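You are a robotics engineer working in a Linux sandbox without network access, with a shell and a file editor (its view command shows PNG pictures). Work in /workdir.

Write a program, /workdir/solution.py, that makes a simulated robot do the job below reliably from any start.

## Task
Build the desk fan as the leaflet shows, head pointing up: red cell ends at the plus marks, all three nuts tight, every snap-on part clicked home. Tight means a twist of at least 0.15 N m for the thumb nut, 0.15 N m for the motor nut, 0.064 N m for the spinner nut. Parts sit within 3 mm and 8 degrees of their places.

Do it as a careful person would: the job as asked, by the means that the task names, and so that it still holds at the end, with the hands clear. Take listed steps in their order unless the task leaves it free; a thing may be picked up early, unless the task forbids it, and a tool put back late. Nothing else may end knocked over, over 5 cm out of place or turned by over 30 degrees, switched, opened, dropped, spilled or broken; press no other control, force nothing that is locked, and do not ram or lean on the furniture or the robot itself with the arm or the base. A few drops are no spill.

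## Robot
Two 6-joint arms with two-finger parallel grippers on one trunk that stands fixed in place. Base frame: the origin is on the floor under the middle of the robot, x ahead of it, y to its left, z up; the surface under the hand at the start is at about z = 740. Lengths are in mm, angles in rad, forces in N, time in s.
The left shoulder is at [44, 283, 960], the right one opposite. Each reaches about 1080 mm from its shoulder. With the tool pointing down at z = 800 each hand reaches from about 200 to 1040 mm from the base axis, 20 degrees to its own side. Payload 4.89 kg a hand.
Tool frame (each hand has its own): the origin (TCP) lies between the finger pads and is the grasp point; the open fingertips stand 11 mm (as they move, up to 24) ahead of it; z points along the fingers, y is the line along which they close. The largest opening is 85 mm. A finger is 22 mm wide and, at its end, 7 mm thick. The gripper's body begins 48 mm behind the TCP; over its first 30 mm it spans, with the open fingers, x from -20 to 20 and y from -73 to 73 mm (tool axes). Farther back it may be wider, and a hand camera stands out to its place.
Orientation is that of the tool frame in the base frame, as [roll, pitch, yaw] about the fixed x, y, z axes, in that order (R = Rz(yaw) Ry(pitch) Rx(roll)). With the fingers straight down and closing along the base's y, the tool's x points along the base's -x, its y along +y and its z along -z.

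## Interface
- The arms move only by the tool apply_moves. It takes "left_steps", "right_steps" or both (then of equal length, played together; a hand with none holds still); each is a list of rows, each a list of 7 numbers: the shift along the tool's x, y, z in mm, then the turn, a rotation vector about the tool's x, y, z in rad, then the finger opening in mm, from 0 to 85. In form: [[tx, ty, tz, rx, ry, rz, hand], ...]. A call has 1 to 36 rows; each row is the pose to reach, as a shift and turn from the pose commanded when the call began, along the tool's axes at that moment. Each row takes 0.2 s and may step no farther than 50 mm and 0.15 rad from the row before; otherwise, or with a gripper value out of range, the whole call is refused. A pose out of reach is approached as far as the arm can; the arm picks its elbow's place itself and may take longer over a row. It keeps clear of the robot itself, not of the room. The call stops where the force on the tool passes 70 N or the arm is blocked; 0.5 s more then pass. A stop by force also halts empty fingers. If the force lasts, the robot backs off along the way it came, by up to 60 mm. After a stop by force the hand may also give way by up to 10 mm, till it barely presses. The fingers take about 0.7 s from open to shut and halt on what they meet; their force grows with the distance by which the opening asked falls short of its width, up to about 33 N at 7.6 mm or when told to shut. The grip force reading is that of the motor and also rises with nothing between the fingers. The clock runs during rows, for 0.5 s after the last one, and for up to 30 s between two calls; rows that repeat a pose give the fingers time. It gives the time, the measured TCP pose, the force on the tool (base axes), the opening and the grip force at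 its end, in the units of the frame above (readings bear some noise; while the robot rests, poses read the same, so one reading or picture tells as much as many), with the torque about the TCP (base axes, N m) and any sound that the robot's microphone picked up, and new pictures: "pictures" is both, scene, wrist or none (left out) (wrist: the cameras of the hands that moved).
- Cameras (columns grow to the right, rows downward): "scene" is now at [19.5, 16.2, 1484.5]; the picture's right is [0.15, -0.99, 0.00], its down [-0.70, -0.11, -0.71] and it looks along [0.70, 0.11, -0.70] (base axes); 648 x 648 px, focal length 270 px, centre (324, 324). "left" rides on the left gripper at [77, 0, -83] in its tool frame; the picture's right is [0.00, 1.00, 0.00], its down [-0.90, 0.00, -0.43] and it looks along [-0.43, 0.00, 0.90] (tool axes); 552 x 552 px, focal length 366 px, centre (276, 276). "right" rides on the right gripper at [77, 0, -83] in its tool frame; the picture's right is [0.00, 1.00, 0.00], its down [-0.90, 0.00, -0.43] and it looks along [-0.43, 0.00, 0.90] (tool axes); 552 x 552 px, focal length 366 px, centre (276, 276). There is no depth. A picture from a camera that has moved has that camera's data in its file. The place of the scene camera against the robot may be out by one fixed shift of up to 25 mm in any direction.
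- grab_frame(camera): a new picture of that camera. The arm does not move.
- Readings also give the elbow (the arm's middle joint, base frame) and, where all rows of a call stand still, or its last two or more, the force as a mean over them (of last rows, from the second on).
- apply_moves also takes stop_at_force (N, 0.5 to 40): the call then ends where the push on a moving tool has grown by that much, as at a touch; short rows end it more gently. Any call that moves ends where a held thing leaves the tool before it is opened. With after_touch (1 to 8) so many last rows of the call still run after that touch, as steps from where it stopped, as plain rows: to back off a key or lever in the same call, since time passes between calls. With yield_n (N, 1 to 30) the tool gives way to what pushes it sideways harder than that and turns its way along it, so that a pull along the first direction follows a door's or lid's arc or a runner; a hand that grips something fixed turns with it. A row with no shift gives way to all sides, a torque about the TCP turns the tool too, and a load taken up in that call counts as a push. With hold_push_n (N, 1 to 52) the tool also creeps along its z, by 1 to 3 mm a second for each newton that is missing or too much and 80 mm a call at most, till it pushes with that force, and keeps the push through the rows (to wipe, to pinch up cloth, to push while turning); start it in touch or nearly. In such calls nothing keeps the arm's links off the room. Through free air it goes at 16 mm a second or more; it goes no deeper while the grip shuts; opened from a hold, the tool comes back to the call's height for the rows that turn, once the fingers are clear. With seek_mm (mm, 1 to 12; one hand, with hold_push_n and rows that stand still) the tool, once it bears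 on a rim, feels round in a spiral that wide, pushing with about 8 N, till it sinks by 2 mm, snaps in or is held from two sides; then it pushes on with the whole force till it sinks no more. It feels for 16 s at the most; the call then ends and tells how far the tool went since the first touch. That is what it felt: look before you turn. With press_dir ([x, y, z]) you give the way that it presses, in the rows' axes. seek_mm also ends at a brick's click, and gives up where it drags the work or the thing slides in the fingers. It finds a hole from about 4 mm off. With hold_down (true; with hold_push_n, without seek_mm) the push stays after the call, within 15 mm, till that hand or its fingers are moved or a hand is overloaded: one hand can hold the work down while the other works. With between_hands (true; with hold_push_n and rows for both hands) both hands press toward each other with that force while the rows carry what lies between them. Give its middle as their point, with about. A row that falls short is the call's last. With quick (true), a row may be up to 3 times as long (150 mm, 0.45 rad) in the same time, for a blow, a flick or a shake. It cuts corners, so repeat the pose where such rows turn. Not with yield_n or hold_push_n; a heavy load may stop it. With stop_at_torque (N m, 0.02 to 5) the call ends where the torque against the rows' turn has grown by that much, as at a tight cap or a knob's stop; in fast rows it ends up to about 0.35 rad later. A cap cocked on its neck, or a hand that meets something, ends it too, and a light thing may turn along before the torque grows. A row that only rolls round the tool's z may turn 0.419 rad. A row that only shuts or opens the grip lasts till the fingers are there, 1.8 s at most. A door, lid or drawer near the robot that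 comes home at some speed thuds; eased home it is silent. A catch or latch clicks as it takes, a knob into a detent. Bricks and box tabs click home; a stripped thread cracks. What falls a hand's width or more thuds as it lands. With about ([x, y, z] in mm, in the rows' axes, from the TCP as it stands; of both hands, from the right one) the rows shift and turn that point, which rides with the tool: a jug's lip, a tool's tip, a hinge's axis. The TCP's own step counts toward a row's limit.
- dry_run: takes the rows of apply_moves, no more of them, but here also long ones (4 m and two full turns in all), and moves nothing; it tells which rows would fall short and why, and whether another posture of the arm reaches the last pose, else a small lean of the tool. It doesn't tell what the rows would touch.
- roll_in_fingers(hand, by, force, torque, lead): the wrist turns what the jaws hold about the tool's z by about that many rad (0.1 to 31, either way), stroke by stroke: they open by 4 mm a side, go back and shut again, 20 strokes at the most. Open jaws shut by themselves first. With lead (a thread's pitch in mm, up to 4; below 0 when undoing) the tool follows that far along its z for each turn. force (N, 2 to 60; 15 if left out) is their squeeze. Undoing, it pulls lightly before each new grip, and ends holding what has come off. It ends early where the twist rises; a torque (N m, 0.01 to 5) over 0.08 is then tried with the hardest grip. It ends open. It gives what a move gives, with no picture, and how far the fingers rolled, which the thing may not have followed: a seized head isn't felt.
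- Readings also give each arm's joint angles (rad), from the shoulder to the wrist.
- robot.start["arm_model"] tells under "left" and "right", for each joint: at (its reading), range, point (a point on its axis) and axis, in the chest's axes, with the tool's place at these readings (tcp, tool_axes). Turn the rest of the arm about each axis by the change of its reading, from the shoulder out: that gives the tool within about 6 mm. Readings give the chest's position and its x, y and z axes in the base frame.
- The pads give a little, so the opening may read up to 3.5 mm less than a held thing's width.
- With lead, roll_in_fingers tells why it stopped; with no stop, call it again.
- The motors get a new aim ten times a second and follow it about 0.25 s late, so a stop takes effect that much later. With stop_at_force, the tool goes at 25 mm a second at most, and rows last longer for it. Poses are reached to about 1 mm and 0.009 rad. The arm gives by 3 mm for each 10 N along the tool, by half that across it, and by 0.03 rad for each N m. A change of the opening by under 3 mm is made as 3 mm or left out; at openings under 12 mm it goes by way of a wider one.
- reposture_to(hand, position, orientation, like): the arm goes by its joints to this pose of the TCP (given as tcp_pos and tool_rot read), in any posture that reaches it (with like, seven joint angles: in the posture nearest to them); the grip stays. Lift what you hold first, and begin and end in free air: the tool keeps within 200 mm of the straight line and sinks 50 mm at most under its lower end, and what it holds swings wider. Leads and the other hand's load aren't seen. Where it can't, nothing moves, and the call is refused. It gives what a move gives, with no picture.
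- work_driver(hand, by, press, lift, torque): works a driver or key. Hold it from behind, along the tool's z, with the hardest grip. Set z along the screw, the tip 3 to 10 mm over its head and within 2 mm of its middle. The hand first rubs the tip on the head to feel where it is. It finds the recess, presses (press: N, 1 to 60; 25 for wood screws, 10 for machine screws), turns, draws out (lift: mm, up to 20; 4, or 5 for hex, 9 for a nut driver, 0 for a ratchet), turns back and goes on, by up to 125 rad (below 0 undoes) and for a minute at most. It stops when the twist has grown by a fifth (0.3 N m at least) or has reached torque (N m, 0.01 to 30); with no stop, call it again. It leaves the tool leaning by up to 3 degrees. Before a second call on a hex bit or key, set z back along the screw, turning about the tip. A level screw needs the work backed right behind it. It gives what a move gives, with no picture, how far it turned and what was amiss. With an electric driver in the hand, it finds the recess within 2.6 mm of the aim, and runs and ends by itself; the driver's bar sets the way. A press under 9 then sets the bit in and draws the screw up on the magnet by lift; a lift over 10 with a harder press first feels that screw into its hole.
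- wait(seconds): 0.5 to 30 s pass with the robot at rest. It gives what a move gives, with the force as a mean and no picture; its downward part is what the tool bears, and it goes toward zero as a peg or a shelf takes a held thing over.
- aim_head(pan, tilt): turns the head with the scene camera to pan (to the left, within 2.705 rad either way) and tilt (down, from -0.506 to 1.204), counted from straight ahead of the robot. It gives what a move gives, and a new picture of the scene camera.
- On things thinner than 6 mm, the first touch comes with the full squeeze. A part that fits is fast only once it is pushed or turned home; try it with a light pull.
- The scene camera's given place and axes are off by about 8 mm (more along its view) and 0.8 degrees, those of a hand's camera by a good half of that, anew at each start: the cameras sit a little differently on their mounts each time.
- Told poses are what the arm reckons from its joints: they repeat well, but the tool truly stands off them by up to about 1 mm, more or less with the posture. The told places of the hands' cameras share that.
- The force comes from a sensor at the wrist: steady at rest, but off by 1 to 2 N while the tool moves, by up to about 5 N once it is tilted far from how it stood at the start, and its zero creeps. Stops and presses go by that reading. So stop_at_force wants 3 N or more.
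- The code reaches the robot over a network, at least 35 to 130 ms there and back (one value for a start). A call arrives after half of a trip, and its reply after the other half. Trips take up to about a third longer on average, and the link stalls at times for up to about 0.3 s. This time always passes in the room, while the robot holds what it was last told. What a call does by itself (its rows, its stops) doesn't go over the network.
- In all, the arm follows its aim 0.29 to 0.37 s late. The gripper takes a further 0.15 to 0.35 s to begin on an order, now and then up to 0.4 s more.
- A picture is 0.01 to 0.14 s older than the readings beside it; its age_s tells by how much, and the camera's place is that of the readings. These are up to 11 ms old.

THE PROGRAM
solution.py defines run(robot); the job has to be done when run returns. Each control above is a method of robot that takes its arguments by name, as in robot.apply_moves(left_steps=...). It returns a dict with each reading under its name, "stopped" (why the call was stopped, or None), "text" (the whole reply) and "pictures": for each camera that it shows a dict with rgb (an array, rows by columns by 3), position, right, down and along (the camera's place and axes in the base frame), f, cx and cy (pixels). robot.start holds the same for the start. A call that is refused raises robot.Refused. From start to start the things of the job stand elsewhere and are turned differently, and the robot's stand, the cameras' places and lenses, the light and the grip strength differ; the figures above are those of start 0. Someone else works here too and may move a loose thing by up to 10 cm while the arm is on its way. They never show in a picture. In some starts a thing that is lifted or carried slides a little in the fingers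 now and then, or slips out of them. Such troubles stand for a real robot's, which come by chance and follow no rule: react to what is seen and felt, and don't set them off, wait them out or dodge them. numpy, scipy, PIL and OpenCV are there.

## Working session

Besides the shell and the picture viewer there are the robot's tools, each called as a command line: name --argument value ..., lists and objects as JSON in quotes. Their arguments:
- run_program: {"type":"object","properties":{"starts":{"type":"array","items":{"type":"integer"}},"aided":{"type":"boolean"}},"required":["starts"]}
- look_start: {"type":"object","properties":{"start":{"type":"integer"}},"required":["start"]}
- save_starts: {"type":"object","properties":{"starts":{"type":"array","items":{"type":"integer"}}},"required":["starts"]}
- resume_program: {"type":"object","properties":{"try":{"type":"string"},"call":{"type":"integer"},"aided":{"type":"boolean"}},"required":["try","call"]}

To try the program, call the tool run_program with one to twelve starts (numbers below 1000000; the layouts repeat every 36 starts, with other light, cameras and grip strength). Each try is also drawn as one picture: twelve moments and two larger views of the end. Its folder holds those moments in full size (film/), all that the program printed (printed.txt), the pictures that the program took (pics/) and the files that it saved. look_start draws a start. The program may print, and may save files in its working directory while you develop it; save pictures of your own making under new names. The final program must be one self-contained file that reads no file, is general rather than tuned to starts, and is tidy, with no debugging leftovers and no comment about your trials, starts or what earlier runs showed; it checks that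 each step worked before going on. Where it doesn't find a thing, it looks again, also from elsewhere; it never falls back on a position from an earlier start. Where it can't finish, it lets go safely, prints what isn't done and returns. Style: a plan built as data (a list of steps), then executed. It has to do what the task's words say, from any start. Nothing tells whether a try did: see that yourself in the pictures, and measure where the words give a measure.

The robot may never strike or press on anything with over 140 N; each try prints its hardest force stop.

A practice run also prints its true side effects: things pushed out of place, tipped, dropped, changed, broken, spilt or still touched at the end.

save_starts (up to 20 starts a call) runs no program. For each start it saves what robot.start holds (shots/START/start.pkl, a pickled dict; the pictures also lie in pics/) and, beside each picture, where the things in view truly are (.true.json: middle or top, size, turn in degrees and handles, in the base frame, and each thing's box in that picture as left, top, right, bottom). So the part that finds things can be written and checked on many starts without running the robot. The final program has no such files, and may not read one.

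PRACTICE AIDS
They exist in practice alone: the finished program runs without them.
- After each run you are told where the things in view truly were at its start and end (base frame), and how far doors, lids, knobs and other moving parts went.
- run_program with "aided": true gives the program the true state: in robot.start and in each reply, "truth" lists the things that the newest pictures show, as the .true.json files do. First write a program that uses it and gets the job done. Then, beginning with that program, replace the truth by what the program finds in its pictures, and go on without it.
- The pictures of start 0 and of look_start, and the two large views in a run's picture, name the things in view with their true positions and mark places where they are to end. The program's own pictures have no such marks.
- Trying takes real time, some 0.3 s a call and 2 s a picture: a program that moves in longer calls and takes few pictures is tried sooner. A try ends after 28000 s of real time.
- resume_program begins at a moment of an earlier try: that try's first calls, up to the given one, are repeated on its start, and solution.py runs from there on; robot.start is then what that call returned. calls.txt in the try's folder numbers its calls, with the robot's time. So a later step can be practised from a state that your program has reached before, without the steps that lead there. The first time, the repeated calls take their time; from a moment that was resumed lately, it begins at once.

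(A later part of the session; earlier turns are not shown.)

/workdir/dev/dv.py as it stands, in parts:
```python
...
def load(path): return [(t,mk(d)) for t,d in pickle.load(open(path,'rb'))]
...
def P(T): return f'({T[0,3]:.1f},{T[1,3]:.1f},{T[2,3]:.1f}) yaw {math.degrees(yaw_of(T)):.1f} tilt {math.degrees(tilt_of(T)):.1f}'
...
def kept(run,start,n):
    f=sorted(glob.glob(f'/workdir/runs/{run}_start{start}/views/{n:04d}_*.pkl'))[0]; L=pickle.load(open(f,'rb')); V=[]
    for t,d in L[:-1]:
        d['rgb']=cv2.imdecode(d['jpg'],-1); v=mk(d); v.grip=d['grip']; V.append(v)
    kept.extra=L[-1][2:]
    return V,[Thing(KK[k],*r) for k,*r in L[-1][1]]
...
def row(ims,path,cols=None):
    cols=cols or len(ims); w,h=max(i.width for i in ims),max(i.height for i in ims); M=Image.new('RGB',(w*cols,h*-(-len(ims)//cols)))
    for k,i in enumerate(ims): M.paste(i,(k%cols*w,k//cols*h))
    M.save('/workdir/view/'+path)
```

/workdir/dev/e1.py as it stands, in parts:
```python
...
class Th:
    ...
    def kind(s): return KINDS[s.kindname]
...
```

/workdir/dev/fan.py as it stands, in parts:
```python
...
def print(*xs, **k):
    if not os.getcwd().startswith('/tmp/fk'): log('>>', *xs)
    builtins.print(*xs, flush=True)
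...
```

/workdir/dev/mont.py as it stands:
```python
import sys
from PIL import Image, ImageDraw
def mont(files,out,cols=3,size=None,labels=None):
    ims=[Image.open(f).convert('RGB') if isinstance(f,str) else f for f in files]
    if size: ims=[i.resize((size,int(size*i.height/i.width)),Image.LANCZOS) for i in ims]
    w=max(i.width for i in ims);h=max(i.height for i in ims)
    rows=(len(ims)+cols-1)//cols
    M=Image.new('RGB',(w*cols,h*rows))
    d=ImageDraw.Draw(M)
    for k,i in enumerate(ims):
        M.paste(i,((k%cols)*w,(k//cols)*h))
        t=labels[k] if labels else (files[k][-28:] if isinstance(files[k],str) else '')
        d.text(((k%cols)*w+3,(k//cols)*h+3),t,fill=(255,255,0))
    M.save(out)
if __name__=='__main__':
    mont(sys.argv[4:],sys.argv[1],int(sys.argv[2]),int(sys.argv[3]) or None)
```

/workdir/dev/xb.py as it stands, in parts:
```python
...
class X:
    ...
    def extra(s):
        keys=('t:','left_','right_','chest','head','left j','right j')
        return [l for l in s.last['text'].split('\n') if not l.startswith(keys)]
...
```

```bash
cd /workdir && cat dev/lg.sh dev/build.sh dev/fake.py; ls runs; for s in 1 8 9 10 11 12 13 14 15 16 17 18; do echo "--- $s"; cat runs/014_start$s/printed.txt | grep -v '^$' | head -30 | cut -c1-220; done
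```

```text
#!/bin/bash
# lg.sh RUN START from-pattern [lines] [width]
grep -v "! [a-z]* joints allow[^|]*$" /workdir/runs/$1_start$2/log.txt | sed 's/[a-z]* joints allow[^]]*\]//; s/  */ /g; s/\[ /[/g; s/ T\[[^]]*\]//; s/-0\. /0 /g; s/\([[ ]\)0\. /\10 /g; s/ spun .*\(\[[0-9. ]*\]\)$/ \1/' | grep -v " stock \| steady " | awk -v p="$3" 'f||$0~p{f=1;print}' | head -${4:-40} | cut -c1-${5:-150}
#!/bin/bash
# build.sh: dev build (with hooks); build.sh final: the clean file
cd /workdir; cat src/[a-z]_*.py dev/hooks.py > dev/fan.py
if [ "$1" = final ]; then cat src/[a-z]_*.py | grep -v '# DEV$' > solution.py; else cp dev/fan.py solution.py; fi
# kinematic dry run with ideal perception
import sys,time,os; sys.path.insert(0,'/workdir/dev')
import dv, fan
from fan import *
os.makedirs('/tmp/fk',exist_ok=True); os.chdir('/tmp/fk')
K={k.name:k for k in KINDS}
class R:
    class Refused(Exception): pass
    def __init__(s):
        s.T={'left':upright(509,234,998)@DOWN,'right':upright(568,-180,990)@DOWN}; s.w={'left':85,'right':85}; s.t=0; s.tz=0; s.strokes=0; s.start=s.rep(); s.pics=0
    def rep(s,stopped=None,text=''):
        d=dict(stopped=stopped,text=text,t=s.t)
        for h in HANDS: d.update({h+'_tcp_pos':s.T[h][:3,3],h+'_tool_rot':Rotation.from_matrix(s.T[h][:3,:3]).as_euler('xyz'),h+'_gripper_width':s.w[h],h+'_force':[0,0,0],h+'_ft_torque':[0,0,s.tz]})
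        return d
    def wait(s,seconds): s.t+=seconds; return s.rep()
    def grab_frame(s,camera):
        s.pics+=1; T=s.T[camera]@frame((77,0,-83),np.array([[0,1,0],[-.9,0,-.43],[-.43,0,.9]]).T)
        return dict(s.rep(),pictures={camera:dict(rgb=np.zeros((552,552,3),np.uint8),f=366,cx=276,cy=276,position=T[:3,3],right=T[:3,0],down=T[:3,1],along=T[:3,2])})
    def apply_moves(s,left_steps=None,right_steps=None,**o):
        st=None; text=''
        for h,rows in (('left',left_steps),('right',right_steps)):
            if rows is None: continue
            assert 1<=len(rows)<=36,len(rows); last=np.eye(4)
            for r in rows:
                T=frame(r[:3],rot(r[3:6])); d,a=gap(last,T); only=d<1e-6 and abs(r[3])+abs(r[4])<1e-9
                assert d<=50 and a<=(.419 if only else .15),(d,a); last=T
                p=JOB.arms[h=='right'].posture(s.T[h]@T)
                if p.stretch>STRETCH+6 or abs(p.roll)>3.03: print('   !!! posture',p.stretch,p.roll)
            s.T[h]=s.T[h]@last; s.t+=.2*len(rows)+.5
            if rows[-1][6]>0: s.w[h]=rows[-1][6]; s.tz=0
            elif s.w[h]>0 and not JOB.arms[h=='right'].load: s.w[h]=WIDTH[0] if s.w[h]<80 else 0
            if o.get('stop_at_torque'):
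                s.strokes+=1
                if s.strokes%5==0: st='torque'
            elif len(rows)==4 and abs(rows[0][5])>.02 and o: s.tz+=.03
            if o.get('hold_push_n')==20: text='heard: snap'
        return s.rep(st,text)
WIDTH=[0]
def ideal(shape,pose,*a,**k): return Fit(pose,.9,100,np.zeros(6))
fan.refine=ideal; fan.search=lambda shape,poses,views,leeway,blockers=(),tries=3,expected=None: ideal(shape,poses[len(poses)//2] if expected is None else expected)
fan.edge_scores=lambda s,p,*a:np.ones(len(p)); fan.merit_of=lambda *a:.9; fan.best_turn=lambda kind,fit,*a: fit; fan.camera_from_pads=lambda v:(np.eye(4),.9); fan.camera_from_turns=lambda v,s,p:(np.eye(4),ideal(s,p[0])); fan.keep_views=lambda *a:None; fan.traced=lambda s,p,v:s
fan.find_things=lambda chart,wanted,known:[Thing(K[k],T) for k,T in pickle.load(open(f'/workdir/dev/found{N}.pkl','rb'))] if not known else []
_m=Bench.map_table; Bench.map_table=lambda s,c:_m(s,Chart(dv.survey(N),*TABLE_CORNERS))
_t=Job.grasp
def take(s,c): WIDTH[0]=c.width; _t(s,c)
Job.grasp=take
_i=Job.__init__
def init(s,r):
    global JOB; JOB=s; _i(s,r)
Job.__init__=init
_n=fan.note; fan.note=lambda *x: _n(*x) if x[0] in ('set down','presser') or (x[0]=='take' and (V or float(x[3].split()[3])>5)) else None
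V=len(sys.argv)==2
if not V: fan.checkpoint=lambda *a:None
for N in map(int,sys.argv[1:]):
    t0=time.process_time(); DEVS['n']=0; r=R(); print('#### start',N); run(r); print(f't {r.t:.0f} calls {DEVS["n"]} pics {r.pics} cpu {time.process_time()-t0:.0f}')
002_start3
003_start3
004_start3
005_start3
006_start3
007_start3
008_start3
009_start0
009_start1
009_start10
009_start11
009_start12
009_start2
009_start4
009_start5
009_start6
009_start7
009_start8
009_start9
010_start3
011_start0
012_start0
012_start1
012_start2
012_start4
013_start0
013_start1
013_start2
013_start4
013_start5
013_start6
013_start7
013_start8
014_start1
014_start10
014_start11
014_start12
014_start13
014_start14
014_start15
014_start16
014_start17
014_start18
014_start8
014_start9
--- 1
The speed knob does not go in yet.
The pivot cap has slid in the fingers.
The pivot cap does not go in yet.
The pivot cap does not go in yet.
The pivot cap does not go in yet.
The pivot cap does not go in yet.
The pivot cap does not go in yet.
The pivot cap does not go in yet.
second pivot cap: the pivot cap does not go in.
The pivot cap has slid in the fingers.
pivot caps pushed home: the pivot cap does not sit on its seat.
pivot caps pushed home: there is no room to take the pivot cap that way.
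pivot caps pushed home: the fingers did not close on the pivot cap.
pivot caps pushed home: there is no room to take the pivot cap that way.
pivot caps pushed home: the fingers did not close on the pivot cap.
Not done: pivot caps pushed home, motor, motor nut, rotor, spinner nut, domed guard, first push pin, second push pin, push pins pushed home, hub plug, pivot caps still home.
--- 8
deck: the deck slipped out of the fingers.
deck: the deck is not to be seen.
deck: the deck is not to be seen.
deck: the deck is not to be seen.
deck: the deck is not to be seen.
Not done: deck, speed knob, far parts fetched, yoke, thumb nut, motor guard, first pivot cap, second pivot cap, pivot caps pushed home, motor, motor nut, rotor, spinner nut, domed guard, first push pin, second push pin, 
--- 9
The speed knob does not go in yet.
far parts fetched: the pivot cap is no longer where it was.
The fan is built.
--- 10
The cell has slid in the fingers.
The motor has slid in the fingers.
The fan is built.
--- 11
first cell: the cell slipped out of the fingers.
The deck does not go in yet.
The speed knob does not go in yet.
The speed knob does not go in yet.
The speed knob does not go in yet.
The speed knob does not go in yet.
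The speed knob does not go in yet.
The speed knob does not go in yet.
speed knob: the speed knob does not go in.
The speed knob does not go in yet.
The speed knob does not go in yet.
The speed knob does not go in yet.
The speed knob does not go in yet.
The speed knob does not go in yet.
The pivot cap has slid in the fingers.
motor: the fingers do not hold the motor as they should.
motor: the fingers do not hold the motor as they should.
motor: the fingers do not hold the motor as they should.
motor: the fingers do not hold the motor as they should.
motor: the fingers do not hold the motor as they should.
Not done: motor, motor nut, rotor, spinner nut, domed guard, first push pin, second push pin, push pins pushed home, hub plug, pivot caps still home.
--- 12
second pivot cap: the fingers did not close on the pivot cap.
second pivot cap: the pivot cap is no longer where it was.
The pivot cap is fast, but does not look as it should.
The fan is built.
--- 13
ballast: the fingers did not close on the ballast.
ballast: the ballast is no longer where it was.
The speed board does not go in yet.
The speed board does not go in yet.
The speed board does not go in yet.
The deck has slid in the fingers.
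far parts fetched: the pivot cap slipped out of the fingers.
The motor guard has slid in the fingers.
The pivot cap does not go in yet.
The pivot cap does not go in yet.
The pivot cap does not go in yet.
The pivot cap does not go in yet.
The pivot cap does not go in yet.
The pivot cap does not go in yet.
first pivot cap: the pivot cap does not go in.
Trouble: the pivot cap slipped out of the fingers.
first pivot cap: the pivot cap is no longer where it was.
second pivot cap: the pivot cap is no longer where it was.
second pivot cap: no hand can take the pivot cap.
second pivot cap: no hand can take the pivot cap.
second pivot cap: no hand can take the pivot cap.
second pivot cap: no hand can take the pivot cap.
Not done: second pivot cap, pivot caps pushed home, motor, motor nut, rotor, spinner nut, domed guard, first push pin, second push pin, push pins pushed home, hub plug, pivot caps still home.
--- 14
speed knob: the speed knob slipped out of the fingers.
speed knob: the speed knob is no longer where it was.
speed knob: the speed knob is no longer where it was.
speed knob: the speed knob is no longer where it was.
speed knob: the speed knob is no longer where it was.
Not done: speed knob, far parts fetched, yoke, thumb nut, motor guard, first pivot cap, second pivot cap, pivot caps pushed home, motor, motor nut, rotor, spinner nut, domed guard, first push pin, second push pin, push p
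--- 15
speed knob: the fingers did not close on the speed knob.
speed knob: the speed knob is no longer where it was.
The fan is built.
--- 16
first cell: the cell slipped out of the fingers.
deck: the fingers did not close on the deck.
Trouble: the right arm was stopped: stopped in row 3 (right hand): the held thing left the tool; the commanded pose is now the measured one.
deck: the deck is no longer where it was.
The fan is built.
--- 17
speed knob: no hand can take the speed knob.
speed knob: no hand can take the speed knob.
speed knob: no hand can take the speed knob.
speed knob: no hand can take the speed knob.
speed knob: no hand can take the speed knob.
Not done: speed knob, far parts fetched, yoke, thumb nut, motor guard, first pivot cap, second pivot cap, pivot caps pushed home, motor, motor nut, rotor, spinner nut, domed guard, first push pin, second push pin, push p
--- 18
The speed board does not go in yet.
The speed board does not go in yet.
The speed board does not go in yet.
The speed board does not go in yet.
The speed board does not go in yet.
The speed board does not go in yet.
speed board: the speed board does not go in.
far parts fetched: the fingers did not close on the motor nut.
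far parts fetched: the motor nut is no longer where it was.
first pivot cap: the fingers do not hold the pivot cap as they should.
The fan is built.
```

```bash
cd /workdir && grep -h "twists" runs/014_start*/log.txt | cut -c1-260 | head -60; df -h /workdir /tmp | head; free -m; nproc
```

```text
  [347] twists [0.0, 0.06, 0.09, 0.11, 0.11, 0.13, 0.14, 0.17, 0.18, 0.2, 0.2, 0.2, 0.2, 0.15, 0.18, 0.14, 0.12, -0.04, 0.14, 0.24, 0.18, 0.25, 0.28] zero -0.01 F[-1.8 -0.5 16.3] T[0.05 0.13 0.27]
  [360] twists [0.0, 0.07, 0.1, 0.11, 0.12, 0.13, 0.2, 0.14, 0.18, 0.15, 0.19, 0.18, 0.25, 0.24, 0.27] zero 0.00 F[-4.1  1.2 15.7] T[0.11 0.19 0.27]
  [557] twists [0.0, 0.21, 0.25, 0.31] zero 0.01 F[-3.4  1.4 14.6] T[-0.05  0.12  0.32]
  [672] twists [0.0, 0.06, -0.06, 0.12, 0.11, 0.12, 0.13] zero -0.01 F[-2.2 -0.4 16. ] T[-0.11  0.05  0.12]
  [484] twists [0.0, 0.05, 0.05, 0.07, 0.1, 0.12, 0.11, 0.12, 0.11, 0.16, 0.18, 0.2, 0.21, 0.21, 0.22, 0.21, 0.24, 0.24, 0.27] zero -0.00 F[-0.3  0.5 15.9] T[-0.03  0.    0.27]
  [380] twists [0.0, 0.06, 0.07, 0.08, 0.11, 0.13, 0.12, 0.15, 0.13, -0.01, 0.19, 0.21, 0.21, 0.21, 0.21, 0.25, 0.22, 0.23, 0.25, 0.28] zero 0.01 F[-2.5 -0.6 15.6] T[ 0.05 -0.03  0.29]
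  [598] twists [0.0, 0.12, 0.27] zero -0.00 F[-3.6 -2.4 16.1] T[-0.01  0.22  0.27]
  [720] twists [0.0, 0.1, 0.11, 0.06, 0.05, 0.11, 0.36] zero 0.01 F[-3.9 -1.9 15.7] T[-0.03  0.08  0.37]
  [418] twists [0.0, 0.07, 0.08, 0.1, 0.12, 0.13, 0.15, 0.18, 0.17, 0.21, 0.21, 0.24, 0.2, 0.24, 0.29] zero -0.02 F[-3.4 -1.4 15.2] T[-0.16  0.12  0.27]
  [367] twists [0.0, 0.06, 0.09, 0.1, 0.12, 0.12, 0.14, 0.16, 0.19, 0.18, 0.25, 0.22, 0.26] zero 0.00 F[-5.2  1.5 16.4] T[0.04 0.13 0.26]
  [549] twists [0.0, 0.02, 0.32] zero 0.00 F[-4.5  1.1 16.7] T[0.14 0.01 0.32]
  [655] twists [0.0, 0.07, 0.1, 0.11, 0.13] zero 0.01 F[-3.2  0.7 15.9] T[0.1  0.18 0.14]
  [400] twists [0.0, 0.05, 0.09, 0.11, 0.12, 0.11, 0.12, 0.1, 0.07, 0.13, 0.17, 0.17, 0.18, 0.2, 0.19, 0.19, 0.22, 0.25, 0.26] zero -0.01 F[-1.7  1.6 15.7] T[ 0.11 -0.09  0.25]
  [599] twists [0.0, 0.1, 0.23, 0.27] zero 0.03 F[-3.5 -1.  16.4] T[-0.03  0.1   0.3 ]
  [716] twists [0.0, 0.22] zero 0.02 F[-2.7 -2.2 18. ] T[0.04 0.18 0.24]
  [446] twists [0.0, 0.08, 0.07, 0.1, 0.12, 0.12, 0.14, 0.18, 0.16, 0.16, 0.22, 0.16, 0.22, 0.21, 0.23, 0.25, 0.26] zero 0.01 F[-1.3  1.7 16.2] T[0.06 0.1  0.27]
  [672] twists [0.0, 0.15, 0.19, 0.24, 0.3] zero 0.01 F[-1.   1.4 15.9] T[0.05 0.13 0.31]
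  [784] twists [0.0, 0.11, 0.1, 0.13] zero -0.01 F[-0.8 -1.7 15.1] T[0.03 0.16 0.12]
  [369] twists [0.0, 0.04, 0.08, 0.09, 0.1, 0.12, 0.14, 0.14, 0.19, 0.17, 0.19, 0.19, 0.19, 0.19, 0.23, 0.24, 0.24, 0.31] zero -0.00 F[-2.1 -0.7 16.5] T[ 0.12 -0.03  0.31]
  [572] twists [0.0, 0.14, 0.29] zero -0.01 F[-3.9 -2.7 14.1] T[-0.03 -0.07  0.28]
  [692] twists [0.0, 0.08, 0.1, 0.09, 0.07, 0.03, -0.03, 0.11, 0.11, 0.11, 0.11, 0.16] zero -0.01 F[-3.9  1.8 15.2] T[0.06 0.1  0.15]
Filesystem      Size  Used Avail Use% Mounted on
/dev/vda        252G  5.7G   76G   8% /
/dev/vda        252G  5.7G   76G   8% /
               total        used        free      shared  buff/cache   available
Mem:            3984         371        2965          13         891        3613
Swap:              0           0           0
2
```

```bash
cd /workdir && dev/lg.sh 014 1 "first pivot cap" 90 190
```

```text
== first pivot cap @381 t=822 cpu=63 mem=281 03:58
 [388] fan base(638.5,186.7,742.3 y-86.8 t0.0) [0.14 -0.33 -0.11] r[0 0. 0.] s0.91/1130 [1.81 1.81]
 [388] take left pivot cap(810.5,195.4,739.9 y82.9 t0.0) cost 4.0 taking 1.0 lean 0 w 41.2
 [397] gripped 41.20 off [0.2 0 0.23] open 1.03 F[0 -0.9 1. ]
 [398] grip pivot cap [-0.07 0 -0.24] r[0 0. -0.1] s0.74/42 TRUE[0.7 -0.2 -1.2] t0/0 y-0
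 [403] load pivot cap [0.03 0 -0.43] r[0 -0.1 -0.2] s0.94/42 | wide [-1.41 0 0.94] r[0 -1.9 -0.4] s0.88/42 TRUE[-0.1 -0.3 -0.6] t0/0 y-0
 [403] seat base(638.6,186.3,742.2 y-86.8 t0.0) [-0.02 0.16 -0.2 ] r[0 0 0.1] s0.90/207
 [405] touch [-0.1 -0.36 1.34] F[-0.4 -0.8 1.8]
 [413] fan base(638.6,186.5,742.0 y-86.7 t0.0) [0.17 -0.25 -0.01] r[0 0 -0.1] s0.89/1178 [1.74 1.74]
 [413] check pivot cap (0.3,-0.2,0.7 y-0.8 t0.1) 0.89 157 0.89 TRUE[-0.4 0.4 1.3] z866 t0
== second pivot cap @413 t=894 cpu=67 mem=281 03:59
 [413] take left pivot cap(785.9,147.3,739.7 y59.5 t0.0) cost 4.7 taking 1.5 lean 0 w 41.2
 [422] gripped 41.20 off [-0.08 0 -1.27] open 1.55 F[0.1 -1.1 0.5]
 [423] grip pivot cap [0.4 0 -0.05] r[0 -0.1 0.6] s0.67/42 TRUE[0.2 -0.3 -0.9] t0/0 y1
 [427] load pivot cap [-0.1 0 -0.33] r[0 0.1 -0.1] s0.43/42 | wide [-0.7 0 2.55] r[0 -1.3 -0.4] s0.92/42 TRUE[0.1 -0.1 0.3] t0/0 y1
>> The pivot cap has slid in the fingers.
 [427] seat base(638.8,186.2,742.0 y-86.8 t0.0) [-0.25 0.54 -0.02] r[0 0 0.1] s0.38/197
 [429] touch [-0.38 -0.32 9.03] F[0 -1. 1.3]
 [430] pushed [-0.38 -0.32 8.43] F[-1. -0.8 5.5]
>> The pivot cap does not go in yet.
 [434] load pivot cap [0.13 0 -0.18] r[0 0. -0.1] s0.93/42 | wide [4.25 0 -3.75] r[0 7.6 0 ] s0.88/42 TRUE[1.2 0.5 -2.1] t1/0 y1
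 [434] seat base(638.8,186.2,742.0 y-86.8 t0.0) [-0.16 0.69 -0.01] r[0 0 0.] s0.35/200
 [436] touch [-0.18 0 7.22] F[-0.1 -1.2 1.3]
 [437] pushed [-0.08 0.1 7.12] F[-0.8 -1.3 5.8]
>> The pivot cap does not go in yet.
 [441] load pivot cap [0.12 0 -0.27] r[0 0. -0.1] s0.89/42 | wide [-2.17 0 3.74] r[0 1.2 -0.1] s0.90/42 TRUE[1. -0.3 -1.6] t1/0 y0
 [441] seat base(638.8,186.2,742.0 y-86.8 t0.0) [-0.05 0.66 -0.02] r[0 0 0.] s0.38/203
 [443] touch [0.52 -0.59 8.59] F[0.1 -0.9 0.4]
 [444] pushed [0.42 -0.29 7.39] F[-0.2 -0.5 6. ]
>> The pivot cap does not go in yet.
 [448] load pivot cap [0.09 0 -0.49] r[0 0 -0.] s0.91/42 | wide [-2.74 0 4.24] r[0 0.9 -0.1] s0.90/42 TRUE[0.8 -0.1 -1.7] t1/0 y-0
 [448] seat base(638.8,186.2,742.0 y-86.8 t0.0) [0.01 1.18 -0.17] r[0 0 0.1] s0.62/203
 [450] touch [0.07 -0.29 8.45] F[-0.3 -1.2 1.8]
 [451] pushed [0.07 -0.29 8.35] F[-0.6 -0.7 5.7]
>> The pivot cap does not go in yet.
 [455] load pivot cap [0.02 0 0.33] r[0 0 0.1] s0.91/42 | wide [-0.51 0 0.99] r[0 -0.1 0.2] s0.90/42 TRUE[0.8 -0.4 -1.2] t1/0 y0
 [455] seat base(638.8,187.4,741.8 y-86.7 t0.0) [-0.03 0.19 0.03] r[0 0 0.2] s0.64/196
 [457] touch [-0.17 -0.06 7.8 ] F[0.3 -0.9 1.4]
 [458] pushed [-0.07 -0.06 7.7 ] F[-0.4 -0.5 6. ]
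>> The pivot cap does not go in yet.
 [462] load pivot cap [-0.04 0 0.04] r[0 0.1 -0.1] s0.91/42 | wide [-2.39 0 3.9 ] r[0 0.8 0 ] s0.85/42 TRUE[0.6 -0.2 -1.6] t1/0 y0
 [462] seat base(638.7,187.6,741.8 y-86.5 t0.0) [-0.06 0.15 0.05] r[0 0 0.1] s0.68/193
 [464] touch [0.07 0.44 7.81] F[0.2 -0.8 1.5]
 [465] pushed [0.17 0.54 7.71] F[-0.3 -0.8 5.8]
>> The pivot cap does not go in yet.
>> second pivot cap: the pivot cap does not go in.
 [469] load pivot cap [-0.06 0 0.6 ] r[0 0 0.1] s0.43/42 | wide [-2.18 0 4.41] r[0 -2. 0.] s0.97/42 TRUE[0 0. 0.6] t1/0 y-0
>> The pivot cap has slid in the fingers.
 [472] set down pivot cap(620.1,-10.2,737.0 y-30.6 t0.3)
== second pivot cap @472 t=1003 cpu=69 mem=281 04:01
 [478] fan base(638.7,187.8,741.9 y-86.4 t0.0) [0.02 0.4 0.13] r[0 0 0.4] s0.66/1179 [1.02 1.48]
 [478] take left pivot cap(620.1,-10.2,740.0 y-30.6 t0.0) cost 4.0 taking 0.9 lean 0 w 41.2
 [487] gripped 41.20 off [0.47 0 -0.05] open 0.95 F[0.6 -0.8 0.9]
 [488] grip pivot cap [-0.06 0 -0.41] r[0 -0.1 0 ] s0.82/42 TRUE[-0.5 0.1 -1.4] t0/0 y-0
 [492] load pivot cap [-0.16 0 0.2 ] r[0 0.1 0 ] s0.67/41 | wide [4.64 0 -2.8 ] r[0.1 12.5 -0.5] s0.77/41 TRUE[-0.3 0.4 -0.5] t1/0 y-0
 [492] seat base(638.7,188.2,742.1 y-85.0 t0.0) [0.17 -0.18 0.01] r[0 0 0.] s0.87/198
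 [494] touch [-0.27 0 1.13] F[0.1 -1.4 2.5]
 [502] fan base(638.8,188.0,742.1 y-84.9 t0.0) [-0.14 0.26 0.12] r[0 0 -0.1] s0.81/1234 [1.5 1.51]
 [502] check pivot cap (-0.2,-0.3,1.4 y0.4 t1.2) 0.76 168 0.76 TRUE[0.7 -0.4 0.9] z866 t0
== pivot caps pushed home @502 t=1060 cpu=72 mem=281 04:02
 [502] check pivot cap (0.1,2.4,3.2 y-0.8 t1.5) 0.44 154 0.38 TRUE[7.1 0.8 0 ] z867 t15
>> pivot caps pushed home: the pivot cap does not sit on its seat.
== pivot caps pushed home @503 t=1063 cpu=73 mem=281 04:02
 [510] fan base(638.7,188.2,742.2 y-85.0 t0.0) [-0.2 0.21 -0.05] r[0 0. -0.1] s0.75/1101 [1.49 1.5 ]
 [510] take right pivot cap(649.7,102.1,859.0 y-85.5 t1.5) cost 6.0 taking 3.0 lean 0 w 41.2
>> pivot caps pushed home: there is no room to take the pivot cap that way.
== pivot caps pushed home @515 t=1089 cpu=75 mem=281 04:02
 [522] fan base(638.5,188.4,742.1 y-85.1 t0.0) [0.22 -0.11 -0.14] r[0 0 0.1] s0.89/1104 [1.76 1.76]
 [522] take left pivot cap(653.7,103.5,858.6 y-92.7 t1.5) cost 8.7 taking 6.2 lean 30 w 41.2
 [531] gripped 42.80 off [0.2 0 -0.47] open 3.35 F[0.8 -1.9 2.6]
>> pivot caps pushed home: the fingers did not close on the pivot cap.
== pivot caps pushed home @533 t=1132 cpu=82 mem=281 04:03
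 [539] fan base(638.7,188.3,742.0 y-85.0 t0.0) [0.24 -0.39 0.05] r[0 0. 0.3] s0.89/1115 [1.8 1.8]
 [539] take left pivot cap(656.4,102.8,857.7 y-89.8 t1.4) cost 8.4 taking 5.8 lean 20 w 41.2
>> pivot caps pushed home: there is no room to take the pivot cap that way.
== pivot caps pushed home @544 t=1151 cpu=84 mem=281 04:03
 [550] fan base(639.0,187.9,742.1 y-84.7 t0.0) [-0.06 0.11 -0.02] r[0 0. 0.] s0.89/1123 [1.73 1.74]
 [550] take left pivot cap(657.2,104.5,857.1 y-92.2 t1.4) cost 12.4 taking 9.5 lean 39 w 41.2
 [559] gripped 42.80 off [-0.17 0 -0.19] open 7.07 F[-0.4 -8.1 3.3]
>> pivot caps pushed home: the fingers did not close on the pivot cap.
>> Not done: pivot caps pushed home, motor, motor nut, rotor, spinner nut, domed guard, first push pin, second push pin, push pins pushed home, hub plug, pivot caps still home.
```

```bash
cd /workdir && dev/lg.sh 014 11 "== deck" 75 190; echo ......; dev/lg.sh 014 11 "== motor @" 16 190
```

```text
== deck @188 t=393 cpu=46 mem=280 03:50
 [195] fan base(696.5,85.4,740.8 y-90.1 t0.0) [-1.18 -0.71 -0.42] r[0 0 0.] s0.58/2350 [1.2 1.33]
 [195] take right deck(582.7,260.4,740.6 y67.4 t0.1) cost 2.3 taking 1.0 lean 0 w 43.8
 [204] gripped 44.00 off [-0.37 0 -0.23] open 0.98 F[-0.9 1.1 0.6]
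 [205] grip deck [0.54 0.66 -0.15] r[0 0.3 -0.3] s0.74/162 TRUE[-1. -1.1 -2.5] t0/0 y0
 [209] load deck [0.13 -0.87 0.55] r[0.1 0 0.2] s0.42/151 | wide [0.41 -0.03 2.31] r[0 -4.4 0.8] s0.37/151 TRUE[-0.5 -0.5 -2.1] t0/0 y-5
 [209] seat base(695.3,84.9,739.6 y-90.0 t0.0) [0 0.2 -0.06] r[0 0 0.] s0.75/25
 [211] touch [0.62 -0.11 13.35] F[-0.4 0.5 -0.6]
 [212] pushed [0.52 0.29 5.85] F[-0.2 0.5 1.7]
>> The deck does not go in yet.
 [216] load deck [0.02 -0.54 0.43] r[0 -0.1 -0.1] s0.25/151 | wide [0.2 -0.1 1.76] r[0 -6.8 0.5] s0.35/152 TRUE[-0.8 -0.6 -1.8] t0/0 y-5
 [216] seat base(695.3,84.9,739.6 y-90.0 t0.0) [-0.22 0.37 0.01] r[0 0 -0.] s0.75/22
 [218] touch [0.82 -0.61 6.65] F[-0.6 0.1 -0.6]
 [219] pushed [1.02 -0.01 2.35] F[-0.8 0.2 5.1]
 [220] press 12 [1.12 -0.01 2.25] F[-2.6 -1. 11.8]
 [221] press 20 [1.42 0.19 2.05] F[-4.6 -2.9 19. ]
 [222] ! heard: snap
 [222] press 27 [0.82 0.49 -0.55] F[-7.3 -1.9 26. ]
 [231] fan base(695.3,84.9,739.6 y-90.0 t0.0) [-0.49 -0.77 -0.02] r[0 0. -0.] s0.58/903 [0.85 1.14]
 [231] check deck (-0.2,0.9,-0.1 y-0.7 t0.2) 0.75 566 0.56 TRUE[1.5 0.7 2.8] z776 t0
== speed knob @231 t=484 cpu=50 mem=280 03:52
 [238] fan base(694.6,84.2,739.7 y-94.5 t0.0) [1.36 0.59 0.56] r[0 0 -0.1] s0.50/890 [1.03 0.95]
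 [238] take left speed knob(811.0,194.0,740.7 y-152.8 t0.0) cost 3.4 taking 1.0 lean 0 w 24
 [247] gripped 23.50 off [0.16 0 -0.82] open 0.95 F[-0.5 -0.1 0.3]
 [248] grip speed knob [0.5 0.15 -0.25] r[0.1 -0.2 -0.2] s0.95/78 TRUE[-0.5 -0.2 1.2] t0/0 y-0
 [252] load speed knob [-0.36 0.01 0.4 ] r[0 0.2 -0.5] s0.88/77 | wide [-0.75 0.04 0.99] r[0 0.4 -0.5] s0.93/77 TRUE[-0.4 -0.3 1.2] t0/0 y2
 [252] seat base(696.0,84.8,740.2 y-94.6 t0.0) [0.2 -0.07 0.02] r[0 0 0.] s0.47/152
 [254] touch [-0.34 0.15 9.3 ] F[-0.4 -0.1 0.8]
 [255] pushed [-0.24 0.05 9.3 ] F[-1.8 0.9 7.2]
>> The speed knob does not go in yet.
 [259] load speed knob [-0.19 0.04 0.09] r[0 0.1 -0.4] s0.91/77 | wide [-0.75 0.09 0.88] r[0 0.1 -0.3] s0.95/77 TRUE[-0.5 -0.6 1.1] t1/0 y1
 [259] seat base(696.2,84.8,740.3 y-94.6 t0.0) [0.27 0.13 0.05] r[0 0 0.] s0.48/154
 [261] touch [-0.37 -0.07 9.16] F[0.2 0.1 0.6]
 [262] pushed [-0.27 -0.17 9.16] F[-1.8 0.5 7.4]
>> The speed knob does not go in yet.
 [266] load speed knob [-0.06 0.06 -0.22] r[0 0. -0.3] s0.91/77 | wide [-0.25 0.08 0.02] r[0 0 -0.3] s0.91/77 TRUE[-0.2 0.1 0.4] t0/0 y1
 [266] seat base(696.4,84.9,740.3 y-94.5 t0.0) [0.03 -0.12 0.07] r[0 0 0.] s0.47/151
 [268] touch [-0.34 -1.35 8.61] F[-1.2 -1. 0.9]
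 [269] pushed [-0.54 -1.25 8.51] F[-2.2 -2.6 6.4]
>> The speed knob does not go in yet.
 [273] load speed knob [-0.05 0.09 0.73] r[0 0. -0.2] s0.94/76 | wide [-0.15 0.09 0.87] r[0 0.1 -0.2] s0.94/76 TRUE[0.2 0 1.2] t1/0 y1
 [273] seat base(696.5,84.8,740.4 y-94.5 t0.0) [-0.05 0.17 -0.02] r[0 0 0.] s0.50/156
 [275] touch [-0.43 0.21 8.6 ] F[-0.6 -0.2 1.2]
 [276] pushed [-0.03 -1.79 6.7 ] F[-1.8 -1.9 5.6]
>> The speed knob does not go in yet.
 [280] load speed knob [-0.07 -0.1 -0.02] r[0 0.1 -0.2] s0.91/77 | wide [-0.42 -0.08 0.41] r[0 -0.1 -0.2] s0.94/76 TRUE[0.3 -0.1 0.2] t1/0 y1
 [280] seat base(696.4,84.9,740.4 y-94.5 t0.0) [-0.11 -0.04 0.02] r[0 0 0.] s0.47/162
 [282] touch [-0.3 0.17 8.5 ] F[-0.7 -0.2 0.7]
 [283] pushed [-0.2 0.17 8.5 ] F[-2.2 0.4 6.9]
>> The speed knob does not go in yet.
 [287] load speed knob [-0.02 -0.04 -0.24] r[0 0. -0.1] s0.93/77 | wide [0.29 -0.06 -0.56] r[0 0.3 -0.1] s0.93/77 TRUE[0.2 0 0.5] t1/0 y1
 [287] seat base(696.3,84.9,740.4 y-94.5 t0.0) [-0.05 -0.05 0.03] r[0 0 0.] s0.44/155
 [289] touch [-0.26 -0.87 6.84] F[-0.3 -1. 0.5]
 [290] pushed [-0.26 -0.77 6.84] F[-1.7 -2.4 6.1]
>> The speed knob does not go in yet.
>> speed knob: the speed knob does not go in.
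 [294] load speed knob [0.09 0.04 -0.83] r[0 -0.2 -0.3] s0.95/76 | wide [0.08 0.04 -0.94] r[0 -0.6 -0.3] s0.96/76 TRUE[-0.3 -0.1 0.9] t1/0 y1
 [297] set down speed knob(650.3,270.3,741.5 y-107.8 t0.3)
== speed knob @297 t=614 cpu=55 mem=280 03:54
 [303] fan base(696.3,84.9,740.4 y-94.5 t0.0) [-0.4 0.26 -0.05] r[0 0 -0.2] s0.65/879 [1.25 0.97]
 [303] take left speed knob(650.3,270.3,740.0 y-107.8 t0.0) cost 3.4 taking 0.9 lean 0 w 24
 [312] gripped 24.00 off [-0.28 0 -0.19] open 0.95 F[0 0. 0.6]
 [313] grip speed knob [0.37 -0.02 0.06] r[0 0. -0.3] s0.93/82 TRUE[0.1 -0.2 0.9] t0/0 y0
 [317] load speed knob [-0.08 0.39 0.85] r[0 0.2 0.1] s0.95/80 | wide [0.36 0.37 0.51] r[0 1. 0.] s0.95/80 TRUE[0.1 -0.3 0.8] t0/0 y-0
 [317] seat base(695.9,85.2,740.3 y-94.7 t0.0) [0.14 0.12 -0.01] r[0 0 -0.] s0.51/172
 [319] touch [0.5 -0.93 7.23] F[-0.4 -0.4 0.7]
 [320] pushed [0.4 -0.63 7.33] F[-1.3 -2.5 6.6]
>> The speed knob does not go in yet.
 [324] load speed knob [-0.25 -0.34 -0.46] r[0 0.2 0 ] s0.92/80 | wide [0 -0.34 -0.58] r[0 0.8 0 ] s0.95/80 TRUE[0.3 -0.4 0.4] t0/0 y-0
 [324] seat base(696.1,85.3,740.3 y-94.7 t0.0) [0.18 0.17 0.06] r[0 0 -0.1] s0.52/171
 [326] touch [-0.08 -1.04 7.93] F[-0.7 -1. 0.9]
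 [327] pushed [0.02 -1.64 6.93] F[-0.7 -2.8 4.8]
>> The speed knob does not go in yet.
 [331] load speed knob [0.01 -0.07 0.39] r[0 0 -0.1] s0.93/80 | wide [-0.29 -0.06 0.78] r[0 -0.1 -0.1] s0.95/80 TRUE[-0.1 0.2 0.8] t1/0 y-0
 [331] seat base(696.2,85.4,740.4 y-94.8 t0.0) [-0.04 0.01 -0.02] r[0 0 -0.] s0.51/173
......
== motor @602 t=1271 cpu=84 mem=280 04:06
 [609] fan base(695.5,84.8,740.1 y-96.2 t0.0) [0.98 0.63 0.81] r[0 0 0.] s0.84/1229 [1.64 1.74]
 [609] take left motor(816.0,133.4,740.9 y34.1 t0.0) cost 2.4 taking 1.1 lean 0 w 6
 [618] gripped 5.90 off [-0.66 0 0.15] open 1.18 F[-1.1 0.1 -0.2]
 [619] grip motor [-0.4 -0.19 -0.07] r[0 0 -0.3] s0.14/38 TRUE[0.5 0.4 0.6] t0/0 y-0
>> motor: the fingers do not hold the motor as they should.
== motor @621 t=1313 cpu=87 mem=280 04:07
 [627] fan base(696.5,85.4,741.0 y-96.2 t0.0) [-0.09 -0.13 0.11] r[0 0 0.] s0.87/1236 [1.76 1.75]
 [627] take left motor(816.2,133.6,740.7 y34.2 t0.1) cost 2.5 taking 1.2 lean 0 w 6
 [636] gripped 5.90 off [0.36 0 -0.03] open 1.16 F[-1.4 -0.4 0.2]
 [637] grip motor [-0.22 0.17 -0.03] r[0 0. 0.] s0.17/39 TRUE[0.2 0 1. ] t0/0 y-0
>> motor: the fingers do not hold the motor as they should.
== motor @639 t=1346 cpu=89 mem=280 04:07
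 [645] fan base(696.4,85.3,741.2 y-96.1 t0.0) [-0.14 0 0.04] r[0 0 -0.] s0.87/1234 [1.74 1.75]
 [645] take left motor(816.1,133.9,741.1 y34.2 t0.0) cost 2.5 taking 1.2 lean 0 w 6
 [654] gripped 5.90 off [-0.01 0 0.3 ] open 1.16 F[-1.2 0.4 0.1]
```

```bash
cd /workdir && for f in runs/01[1-4]_start*/log.txt; do n=$(grep -c "slipped out" $f); if [ $n -gt 0 ]; then echo "--- $f"; grep -B7 -A4 "slipped out" $f | grep -v "stock\|steady" | sed 's/  */ /g' | cut -c1-200; fi; done | head -120
```

```text
--- runs/013_start1/log.txt
== motor @553 t=1153 cpu=74 mem=280 02:28
 [553] take right motor(647.2,-167.8,739.5 y68.8 t0.0) cost 5.0 taking 1.0 lean 0 w 24
 [562] gripped 23.90 off [ 0.49 -0. 0.25] open 0.96 F[ 1. -0.2 1.1] T[0.04 0.14 0.01]
 [564] load motor [ 0.46 0.23 -0.17] r[-0.1 0.5 0.1] s0.82/73 | wide [ 0.49 0.22 -0.03] r[-0.1 0.8 0.2] s0.89/71 w 23.90
 [565] ! heard: thud | stopped in row 10 (right hand): the held thing left the tool; the commanded pose is now the measured one
>> motor: the motor slipped out of the fingers.
== motor @567 t=1184 cpu=75 mem=280 02:29
 [573] fan base(638.2,189.3,740.5 y-84.2 t0.0) [-0.04 0.06 0. ] r[0. 0. 0.] s0.81/1282 spun [-0.04 0.06 0. ] r[0. 0. 0.] s0.81/1281 [1.64 1.62]
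 [573] take right motor(643.5,13.8,740.0 y0.0 t0.0) cost 5.0 taking 1.0 lean 0 w 24
--
== motor @578 t=1206 cpu=78 mem=280 02:29
 [584] fan base(638.2,189.4,740.5 y-84.2 t0.0) [ 0.05 -0.17 0.08] r[ 0. 0. -0.] s0.83/1280 spun [ 0.05 -0.18 0.1 ] r[ 0. 0. -0.] s0.83/1280 [1.62 1.64]
 [584] take right motor(645.4,-80.2,740.1 y74.9 t0.2) cost 5.0 taking 1.0 lean 0 w 24
 [593] gripped 23.90 off [0.22 0. 0.69] open 0.96 F[ 0.2 -0.4 0.6] T[0.06 0.04 0.01]
 [595] load motor [-0.03 0.06 0.07] r[ 0.1 0.2 -0. ] s0.76/70 | wide [-0.06 0.05 0.2 ] r[ 0.1 0.3 -0. ] s0.79/70 w 23.90
>> motor: the motor slipped out of the fingers.
== motor @598 t=1244 cpu=80 mem=280 02:30
>> motor: no hand can take the motor.
== motor @599 t=1254 cpu=88 mem=280 02:30
>> motor: no hand can take the motor.
--- runs/013_start8/log.txt
 [428] gripped 41.20 off [ 0.09 0. -0.05] open 0.95 F[-0.9 -0.1 0.6] T[ 0.02 -0.15 0.04]
 [430] load pivot cap [-0.18 0. 0.6 ] r[ 0. 0.9 -0.1] s0.60/43 | wide [-3.55 0.15 3.4 ] r[ 0. -5.1 -0.1] s0.93/46 w 41.20
>> The pivot cap has slid in the fingers.
 [431] ! heard: thud | stopped in row 5 (right hand): the held thing left the tool; the commanded pose is now the measured one
>> first pivot cap: the pivot cap slipped out of the fingers.
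== first pivot cap @433 t=894 cpu=61 mem=278 02:22
 [439] fan base(735.5,123.7,740.0 y-84.4 t0.0) [-0.01 0.13 -0.11] r[-0. -0. 0.1] s0.88/1116 spun [-0.01 0.13 -0.14] r[-0. -0. 0.1] s0.87/1116 [1.8 1.77]
 [439] take right pivot cap(814.8,-131.2,740.0 y0.0 t0.0) cost 3.9 taking 0.9 lean 0 w 41.2
--- runs/014_start11/log.txt
 [85] take left cell(541.9,530.9,740.2 y57.6 t0.0) cost 14.5 taking 0.9 lean 0 w 18.2
 [94] gripped 18.10 off [ 0.33 -0. 0.15] open 0.95 F[-0.9 -0.1 0. ] T[ 0.01 -0.13 0. ]
 [95] grip cell [-0.27 0.11 -0.4 ] r[ 0. -0. -0.] s0.71/60 TRUE[-0.1 -0.2 1. ] t1/0 y0
 [97] ! stopped in row 9 (left hand): the held thing left the tool; the commanded pose is now the measured one
>> first cell: the cell slipped out of the fingers.
--- runs/014_start13/log.txt
== far parts fetched @278 t=605 cpu=49 mem=274 03:53
 [278] take left pivot cap(948.4,4.6,740.1 y2.2 t0.0) cost 4.9 taking 3.6 lean 30 w 41.2
 [287] gripped 41.30 off [-0.32 -0. 0.2 ] open 1.01 F[ 1.6 -0.2 0.3] T[-0.03 0.14 0.06]
 [288] grip pivot cap [-0.7 -0. -0.4] r[ 0. -0.4 0. ] s0.70/42 TRUE[-0.1 0.4 -1.2] t0/1 y-1
 [291] ! stopped in row 8 (left hand): the held thing left the tool; the commanded pose is now the measured one
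>> far parts fetched: the pivot cap slipped out of the fingers.
 [299] missing []
== far parts fetched @299 t=658 cpu=62 mem=274 03:54
--
 [507] load pivot cap [-0.01 0. -0.23] r[-0. -0. 0.2] s0.78/16 | wide [-5.64 0. 1.18] r[ 0. 11.6 -0. ] s0.75/16 TRUE[-0.7 -0.1 -1.9] t90/0 y-36
 [507] seat base(767.2,29.5,738.2 y-103.0 t0.0) [ 0.25 0. -0.11] r[ 0. 0. -0.] s0.85/195
 [509] touch [ 0.18 -0.34 9.43] F[ 1. -0.1 0.9] T[-0.01 0.15 0.04]
 [510] pushed [ 0.48 -0.34 9.23] F[0.5 0.2 5.7] T[-0.02 0.17 0.02]
>> The pivot cap does not go in yet.
>> first pivot cap: the pivot cap does not go in.
 [512] ! heard: thud | stopped in row 15 (left hand): the held thing left the tool; the commanded pose is now the measured one
>> Trouble: the pivot cap slipped out of the fingers.
 [519] missing []
== first pivot cap @519 t=1149 cpu=84 mem=274 04:03
--- runs/014_start14/log.txt
 [188] take left speed knob(875.2,220.8,740.8 y82.5 t0.0) cost 3.9 taking 0.9 lean 0 w 24
 [197] gripped 23.50 off [-0.35 0. 0.25] open 0.95 F[0. 0.5 0.4] T[-0.07 0.01 0.02]
 [198] grip speed knob [0.96 0.06 0.1 ] r[-0. -0.1 0.2] s0.80/77 TRUE[ 0.8 -0.3 0.3] t0/0 y0
 [200] ! stopped in row 9 (left hand): the held thing left the tool; the commanded pose is now the measured one
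>> speed knob: the speed knob slipped out of the fingers.
 [208] missing []
--- runs/014_start16/log.txt
 [93] take left cell(526.4,316.3,748.4 y-1.4 t0.0) cost 18.9 taking 5.4 lean 0 w 18.2
 [102] gripped 18.40 off [-0.06 0. -0.75] open 5.09 F[-0.2 -0.1 0.8] T[ 0. -0.02 -0.02]
 [103] grip cell [0.23 0.42 0.39] r[0.1 0.4 0.3] s0.73/62 TRUE[ 0.2 -0.3 1.3] t0/1 y-0
 [104] ! stopped in row 5 (left hand): the held thing left the tool; the commanded pose is now the measured one
>> first cell: the cell slipped out of the fingers.
--- runs/014_start8/log.txt
 [161] take left deck(641.9,303.8,740.2 y-89.8 t0.1) cost 2.3 taking 0.9 lean 0 w 43.8
 [170] gripped 42.40 off [-0.35 0. -0.18] open 0.95 F[-1.1 0. 0.8] T[-0.04 -0.14 -0.02]
 [171] grip deck [ 0.12 -0.19 0.05] r[-0.1 0.3 -0. ] s0.70/161 TRUE[ 0.2 -0.5 -0.7] t0/0 y0
 [173] ! stopped in row 10 (left hand): the held thing left the tool; the commanded pose is now the measured one
>> deck: the deck slipped out of the fingers.
```

```bash
cd /workdir && ls runs/014_start14 runs/014_start14/film | head -40; ls runs/014_start14/views | tail -12; python3 - <<'E'
import pickle,glob
f=sorted(glob.glob('/workdir/runs/014_start14/views/*lost*'))[0]
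L=pickle.load(open(f,'rb')); print(f)
for t in L[-1][2]: print(t)
E
```

```text
runs/014_start14:
calls.txt
film
film.png
log.txt
pics
printed.txt
solution.py
states
views

runs/014_start14/film:
00_0s.png
01_29s.png
02_70s.png
03_99s.png
04_130s.png
05_168s.png
06_218s.png
07_277s.png
08_346s.png
09_459s.png
10_575s.png
11_697s.png
0208_lost_speed_knob.pkl
0215_fan.pkl
0219_at_speed_knob.pkl
0252_survey.pkl
0259_fan.pkl
0263_at_speed_knob.pkl
0295_survey.pkl
0302_fan.pkl
0306_at_speed_knob.pkl
0338_survey.pkl
0345_fan.pkl
0349_at_speed_knob.pkl
/workdir/runs/014_start14/views/0208_lost_speed_knob.pkl
{'name': 'round fan base', 'centre': [734.0, 31.0, 772.0], 'size': [140.0, 140.0, 65.0], 'yaw': -90.0, 'tilt': 0, 'foot_top_z': [740.0, 805.0]}
{'name': 'steel ballast', 'centre': [776.0, 31.0, 756.0], 'size': [32.0, 32.0, 20.0], 'yaw': 89.0, 'tilt': 0, 'foot_top_z': [746.0, 766.0]}
{'name': 'long cell', 'centre': [734.0, 68.0, 755.0], 'size': [65.0, 18.0, 18.0], 'yaw': 0.0, 'tilt': 0, 'foot_top_z': [746.0, 764.0]}
{'name': 'long cell', 'centre': [734.0, -5.0, 755.0], 'size': [65.0, 18.0, 18.0], 'yaw': 0.0, 'tilt': 0, 'foot_top_z': [746.0, 764.0]}
{'name': 'fan yoke', 'centre': [787.0, 229.0, 781.0], 'size': [188.0, 40.0, 82.0], 'yaw': -84.0, 'tilt': 0, 'foot_top_z': [740.0, 822.0]}
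{'name': 'motor guard', 'centre': [605.0, -175.0, 769.0], 'size': [186.0, 182.0, 58.0], 'yaw': 4.0, 'tilt': 0, 'foot_top_z': [740.0, 798.0]}
{'name': 'large motor', 'centre': [915.0, -13.0, 774.0], 'size': [32.0, 24.0, 68.0], 'yaw': 110.0, 'tilt': 0, 'foot_top_z': [740.0, 808.0]}
{'name': 'large rotor', 'centre': [901.0, 475.0, 751.0], 'size': [130.0, 128.0, 22.0], 'yaw': 160.0, 'tilt': 0, 'foot_top_z': [740.0, 762.0]}
{'name': 'domed guard', 'centre': [897.0, -402.0, 759.0], 'size': [149.0, 182.0, 38.0], 'yaw': 37.0, 'tilt': 0, 'foot_top_z': [740.0, 778.0]}
{'name': 'speed board', 'centre': [691.0, 31.0, 768.0], 'size': [40.0, 24.0, 31.0], 'yaw': -89.0, 'tilt': 0, 'foot_top_z': [752.0, 783.0]}
{'name': 'base deck', 'centre': [734.0, 31.0, 776.0], 'size': [138.0, 138.0, 20.0], 'yaw': -90.0, 'tilt': 0, 'foot_top_z': [766.0, 787.0]}
{'name': 'speed knob', 'centre': [859.0, 228.0, 752.0], 'size': [24.0, 24.0, 14.0], 'yaw': 4.0, 'tilt': 90, 'foot_top_z': [735.0, 768.0]}
{'name': 'thumb nut', 'centre': [623.0, 5.0, 748.0], 'size': [29.0, 29.0, 16.0], 'yaw': -113.0, 'tilt': 0, 'foot_top_z': [740.0, 756.0]}
{'name': 'pivot cap', 'centre': [885.0, 128.0, 748.0], 'size': [16.0, 41.0, 17.0], 'yaw': -170.0, 'tilt': 0, 'foot_top_z': [740.0, 757.0]}
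{'name': 'pivot cap', 'centre': [583.0, 83.0, 748.0], 'size': [16.0, 41.0, 17.0], 'yaw': -141.0, 'tilt': 0, 'foot_top_z': [740.0, 757.0]}
{'name': 'motor nut', 'centre': [784.0, -172.0, 749.0], 'size': [48.0, 48.0, 17.0], 'yaw': 115.0, 'tilt': 0, 'foot_top_z': [740.0, 757.0]}
```

```bash
cd /workdir && cat > dev/tmp.py <<'E'
from dv import *
ims=[]
for run,start,c in (('014',14,(859,228,752)),('014',8,None),('014',13,None)):
    for f in sorted(glob.glob(f'/workdir/runs/{run}_start{start}/views/*lost*'))[:2]:
        n=int(f.split('/')[-1][:4]); V,T=kept(run,start,n); print(f,[ (t.kind.name,P(t.pose)) for t in T if t.lost], [(t['name'],t['centre'],t['yaw'],t['tilt']) for t in kept.extra[0] if t['tilt']>3])
        ims+= [Image.fromarray(v.rgb) for v in V]
row(ims,'a.png',3)
E
cd dev && python3 tmp.py
```

```text
/workdir/runs/014_start14/views/0208_lost_speed_knob.pkl [('speed knob', '(743.0,174.8,833.1) yaw 39.9 tilt 0.1')] [('speed knob', [859.0, 228.0, 752.0], 4.0, 90)]
/workdir/runs/014_start8/views/0181_lost_deck.pkl [('deck', '(735.0,123.4,833.6) yaw -82.9 tilt 0.3')] [('long cell', [740.0, 88.0, 755.0], 7.0, 84), ('base deck', [735.0, 124.0, 784.0], -96.0, 7)]
/workdir/runs/014_start13/views/0299_lost_pivot_cap.pkl [('pivot cap', '(689.6,209.9,801.7) yaw 2.2 tilt 0.2')] [('pivot cap', [666.0, 209.0, 748.0], -177.0, 90)]
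/workdir/runs/014_start13/views/0519_lost_pivot_cap.pkl [('pivot cap', '(740.5,269.8,863.3) yaw 2.9 tilt 0.2')] [('pivot cap', [730.0, 269.0, 748.0], -179.0, 90)]
```

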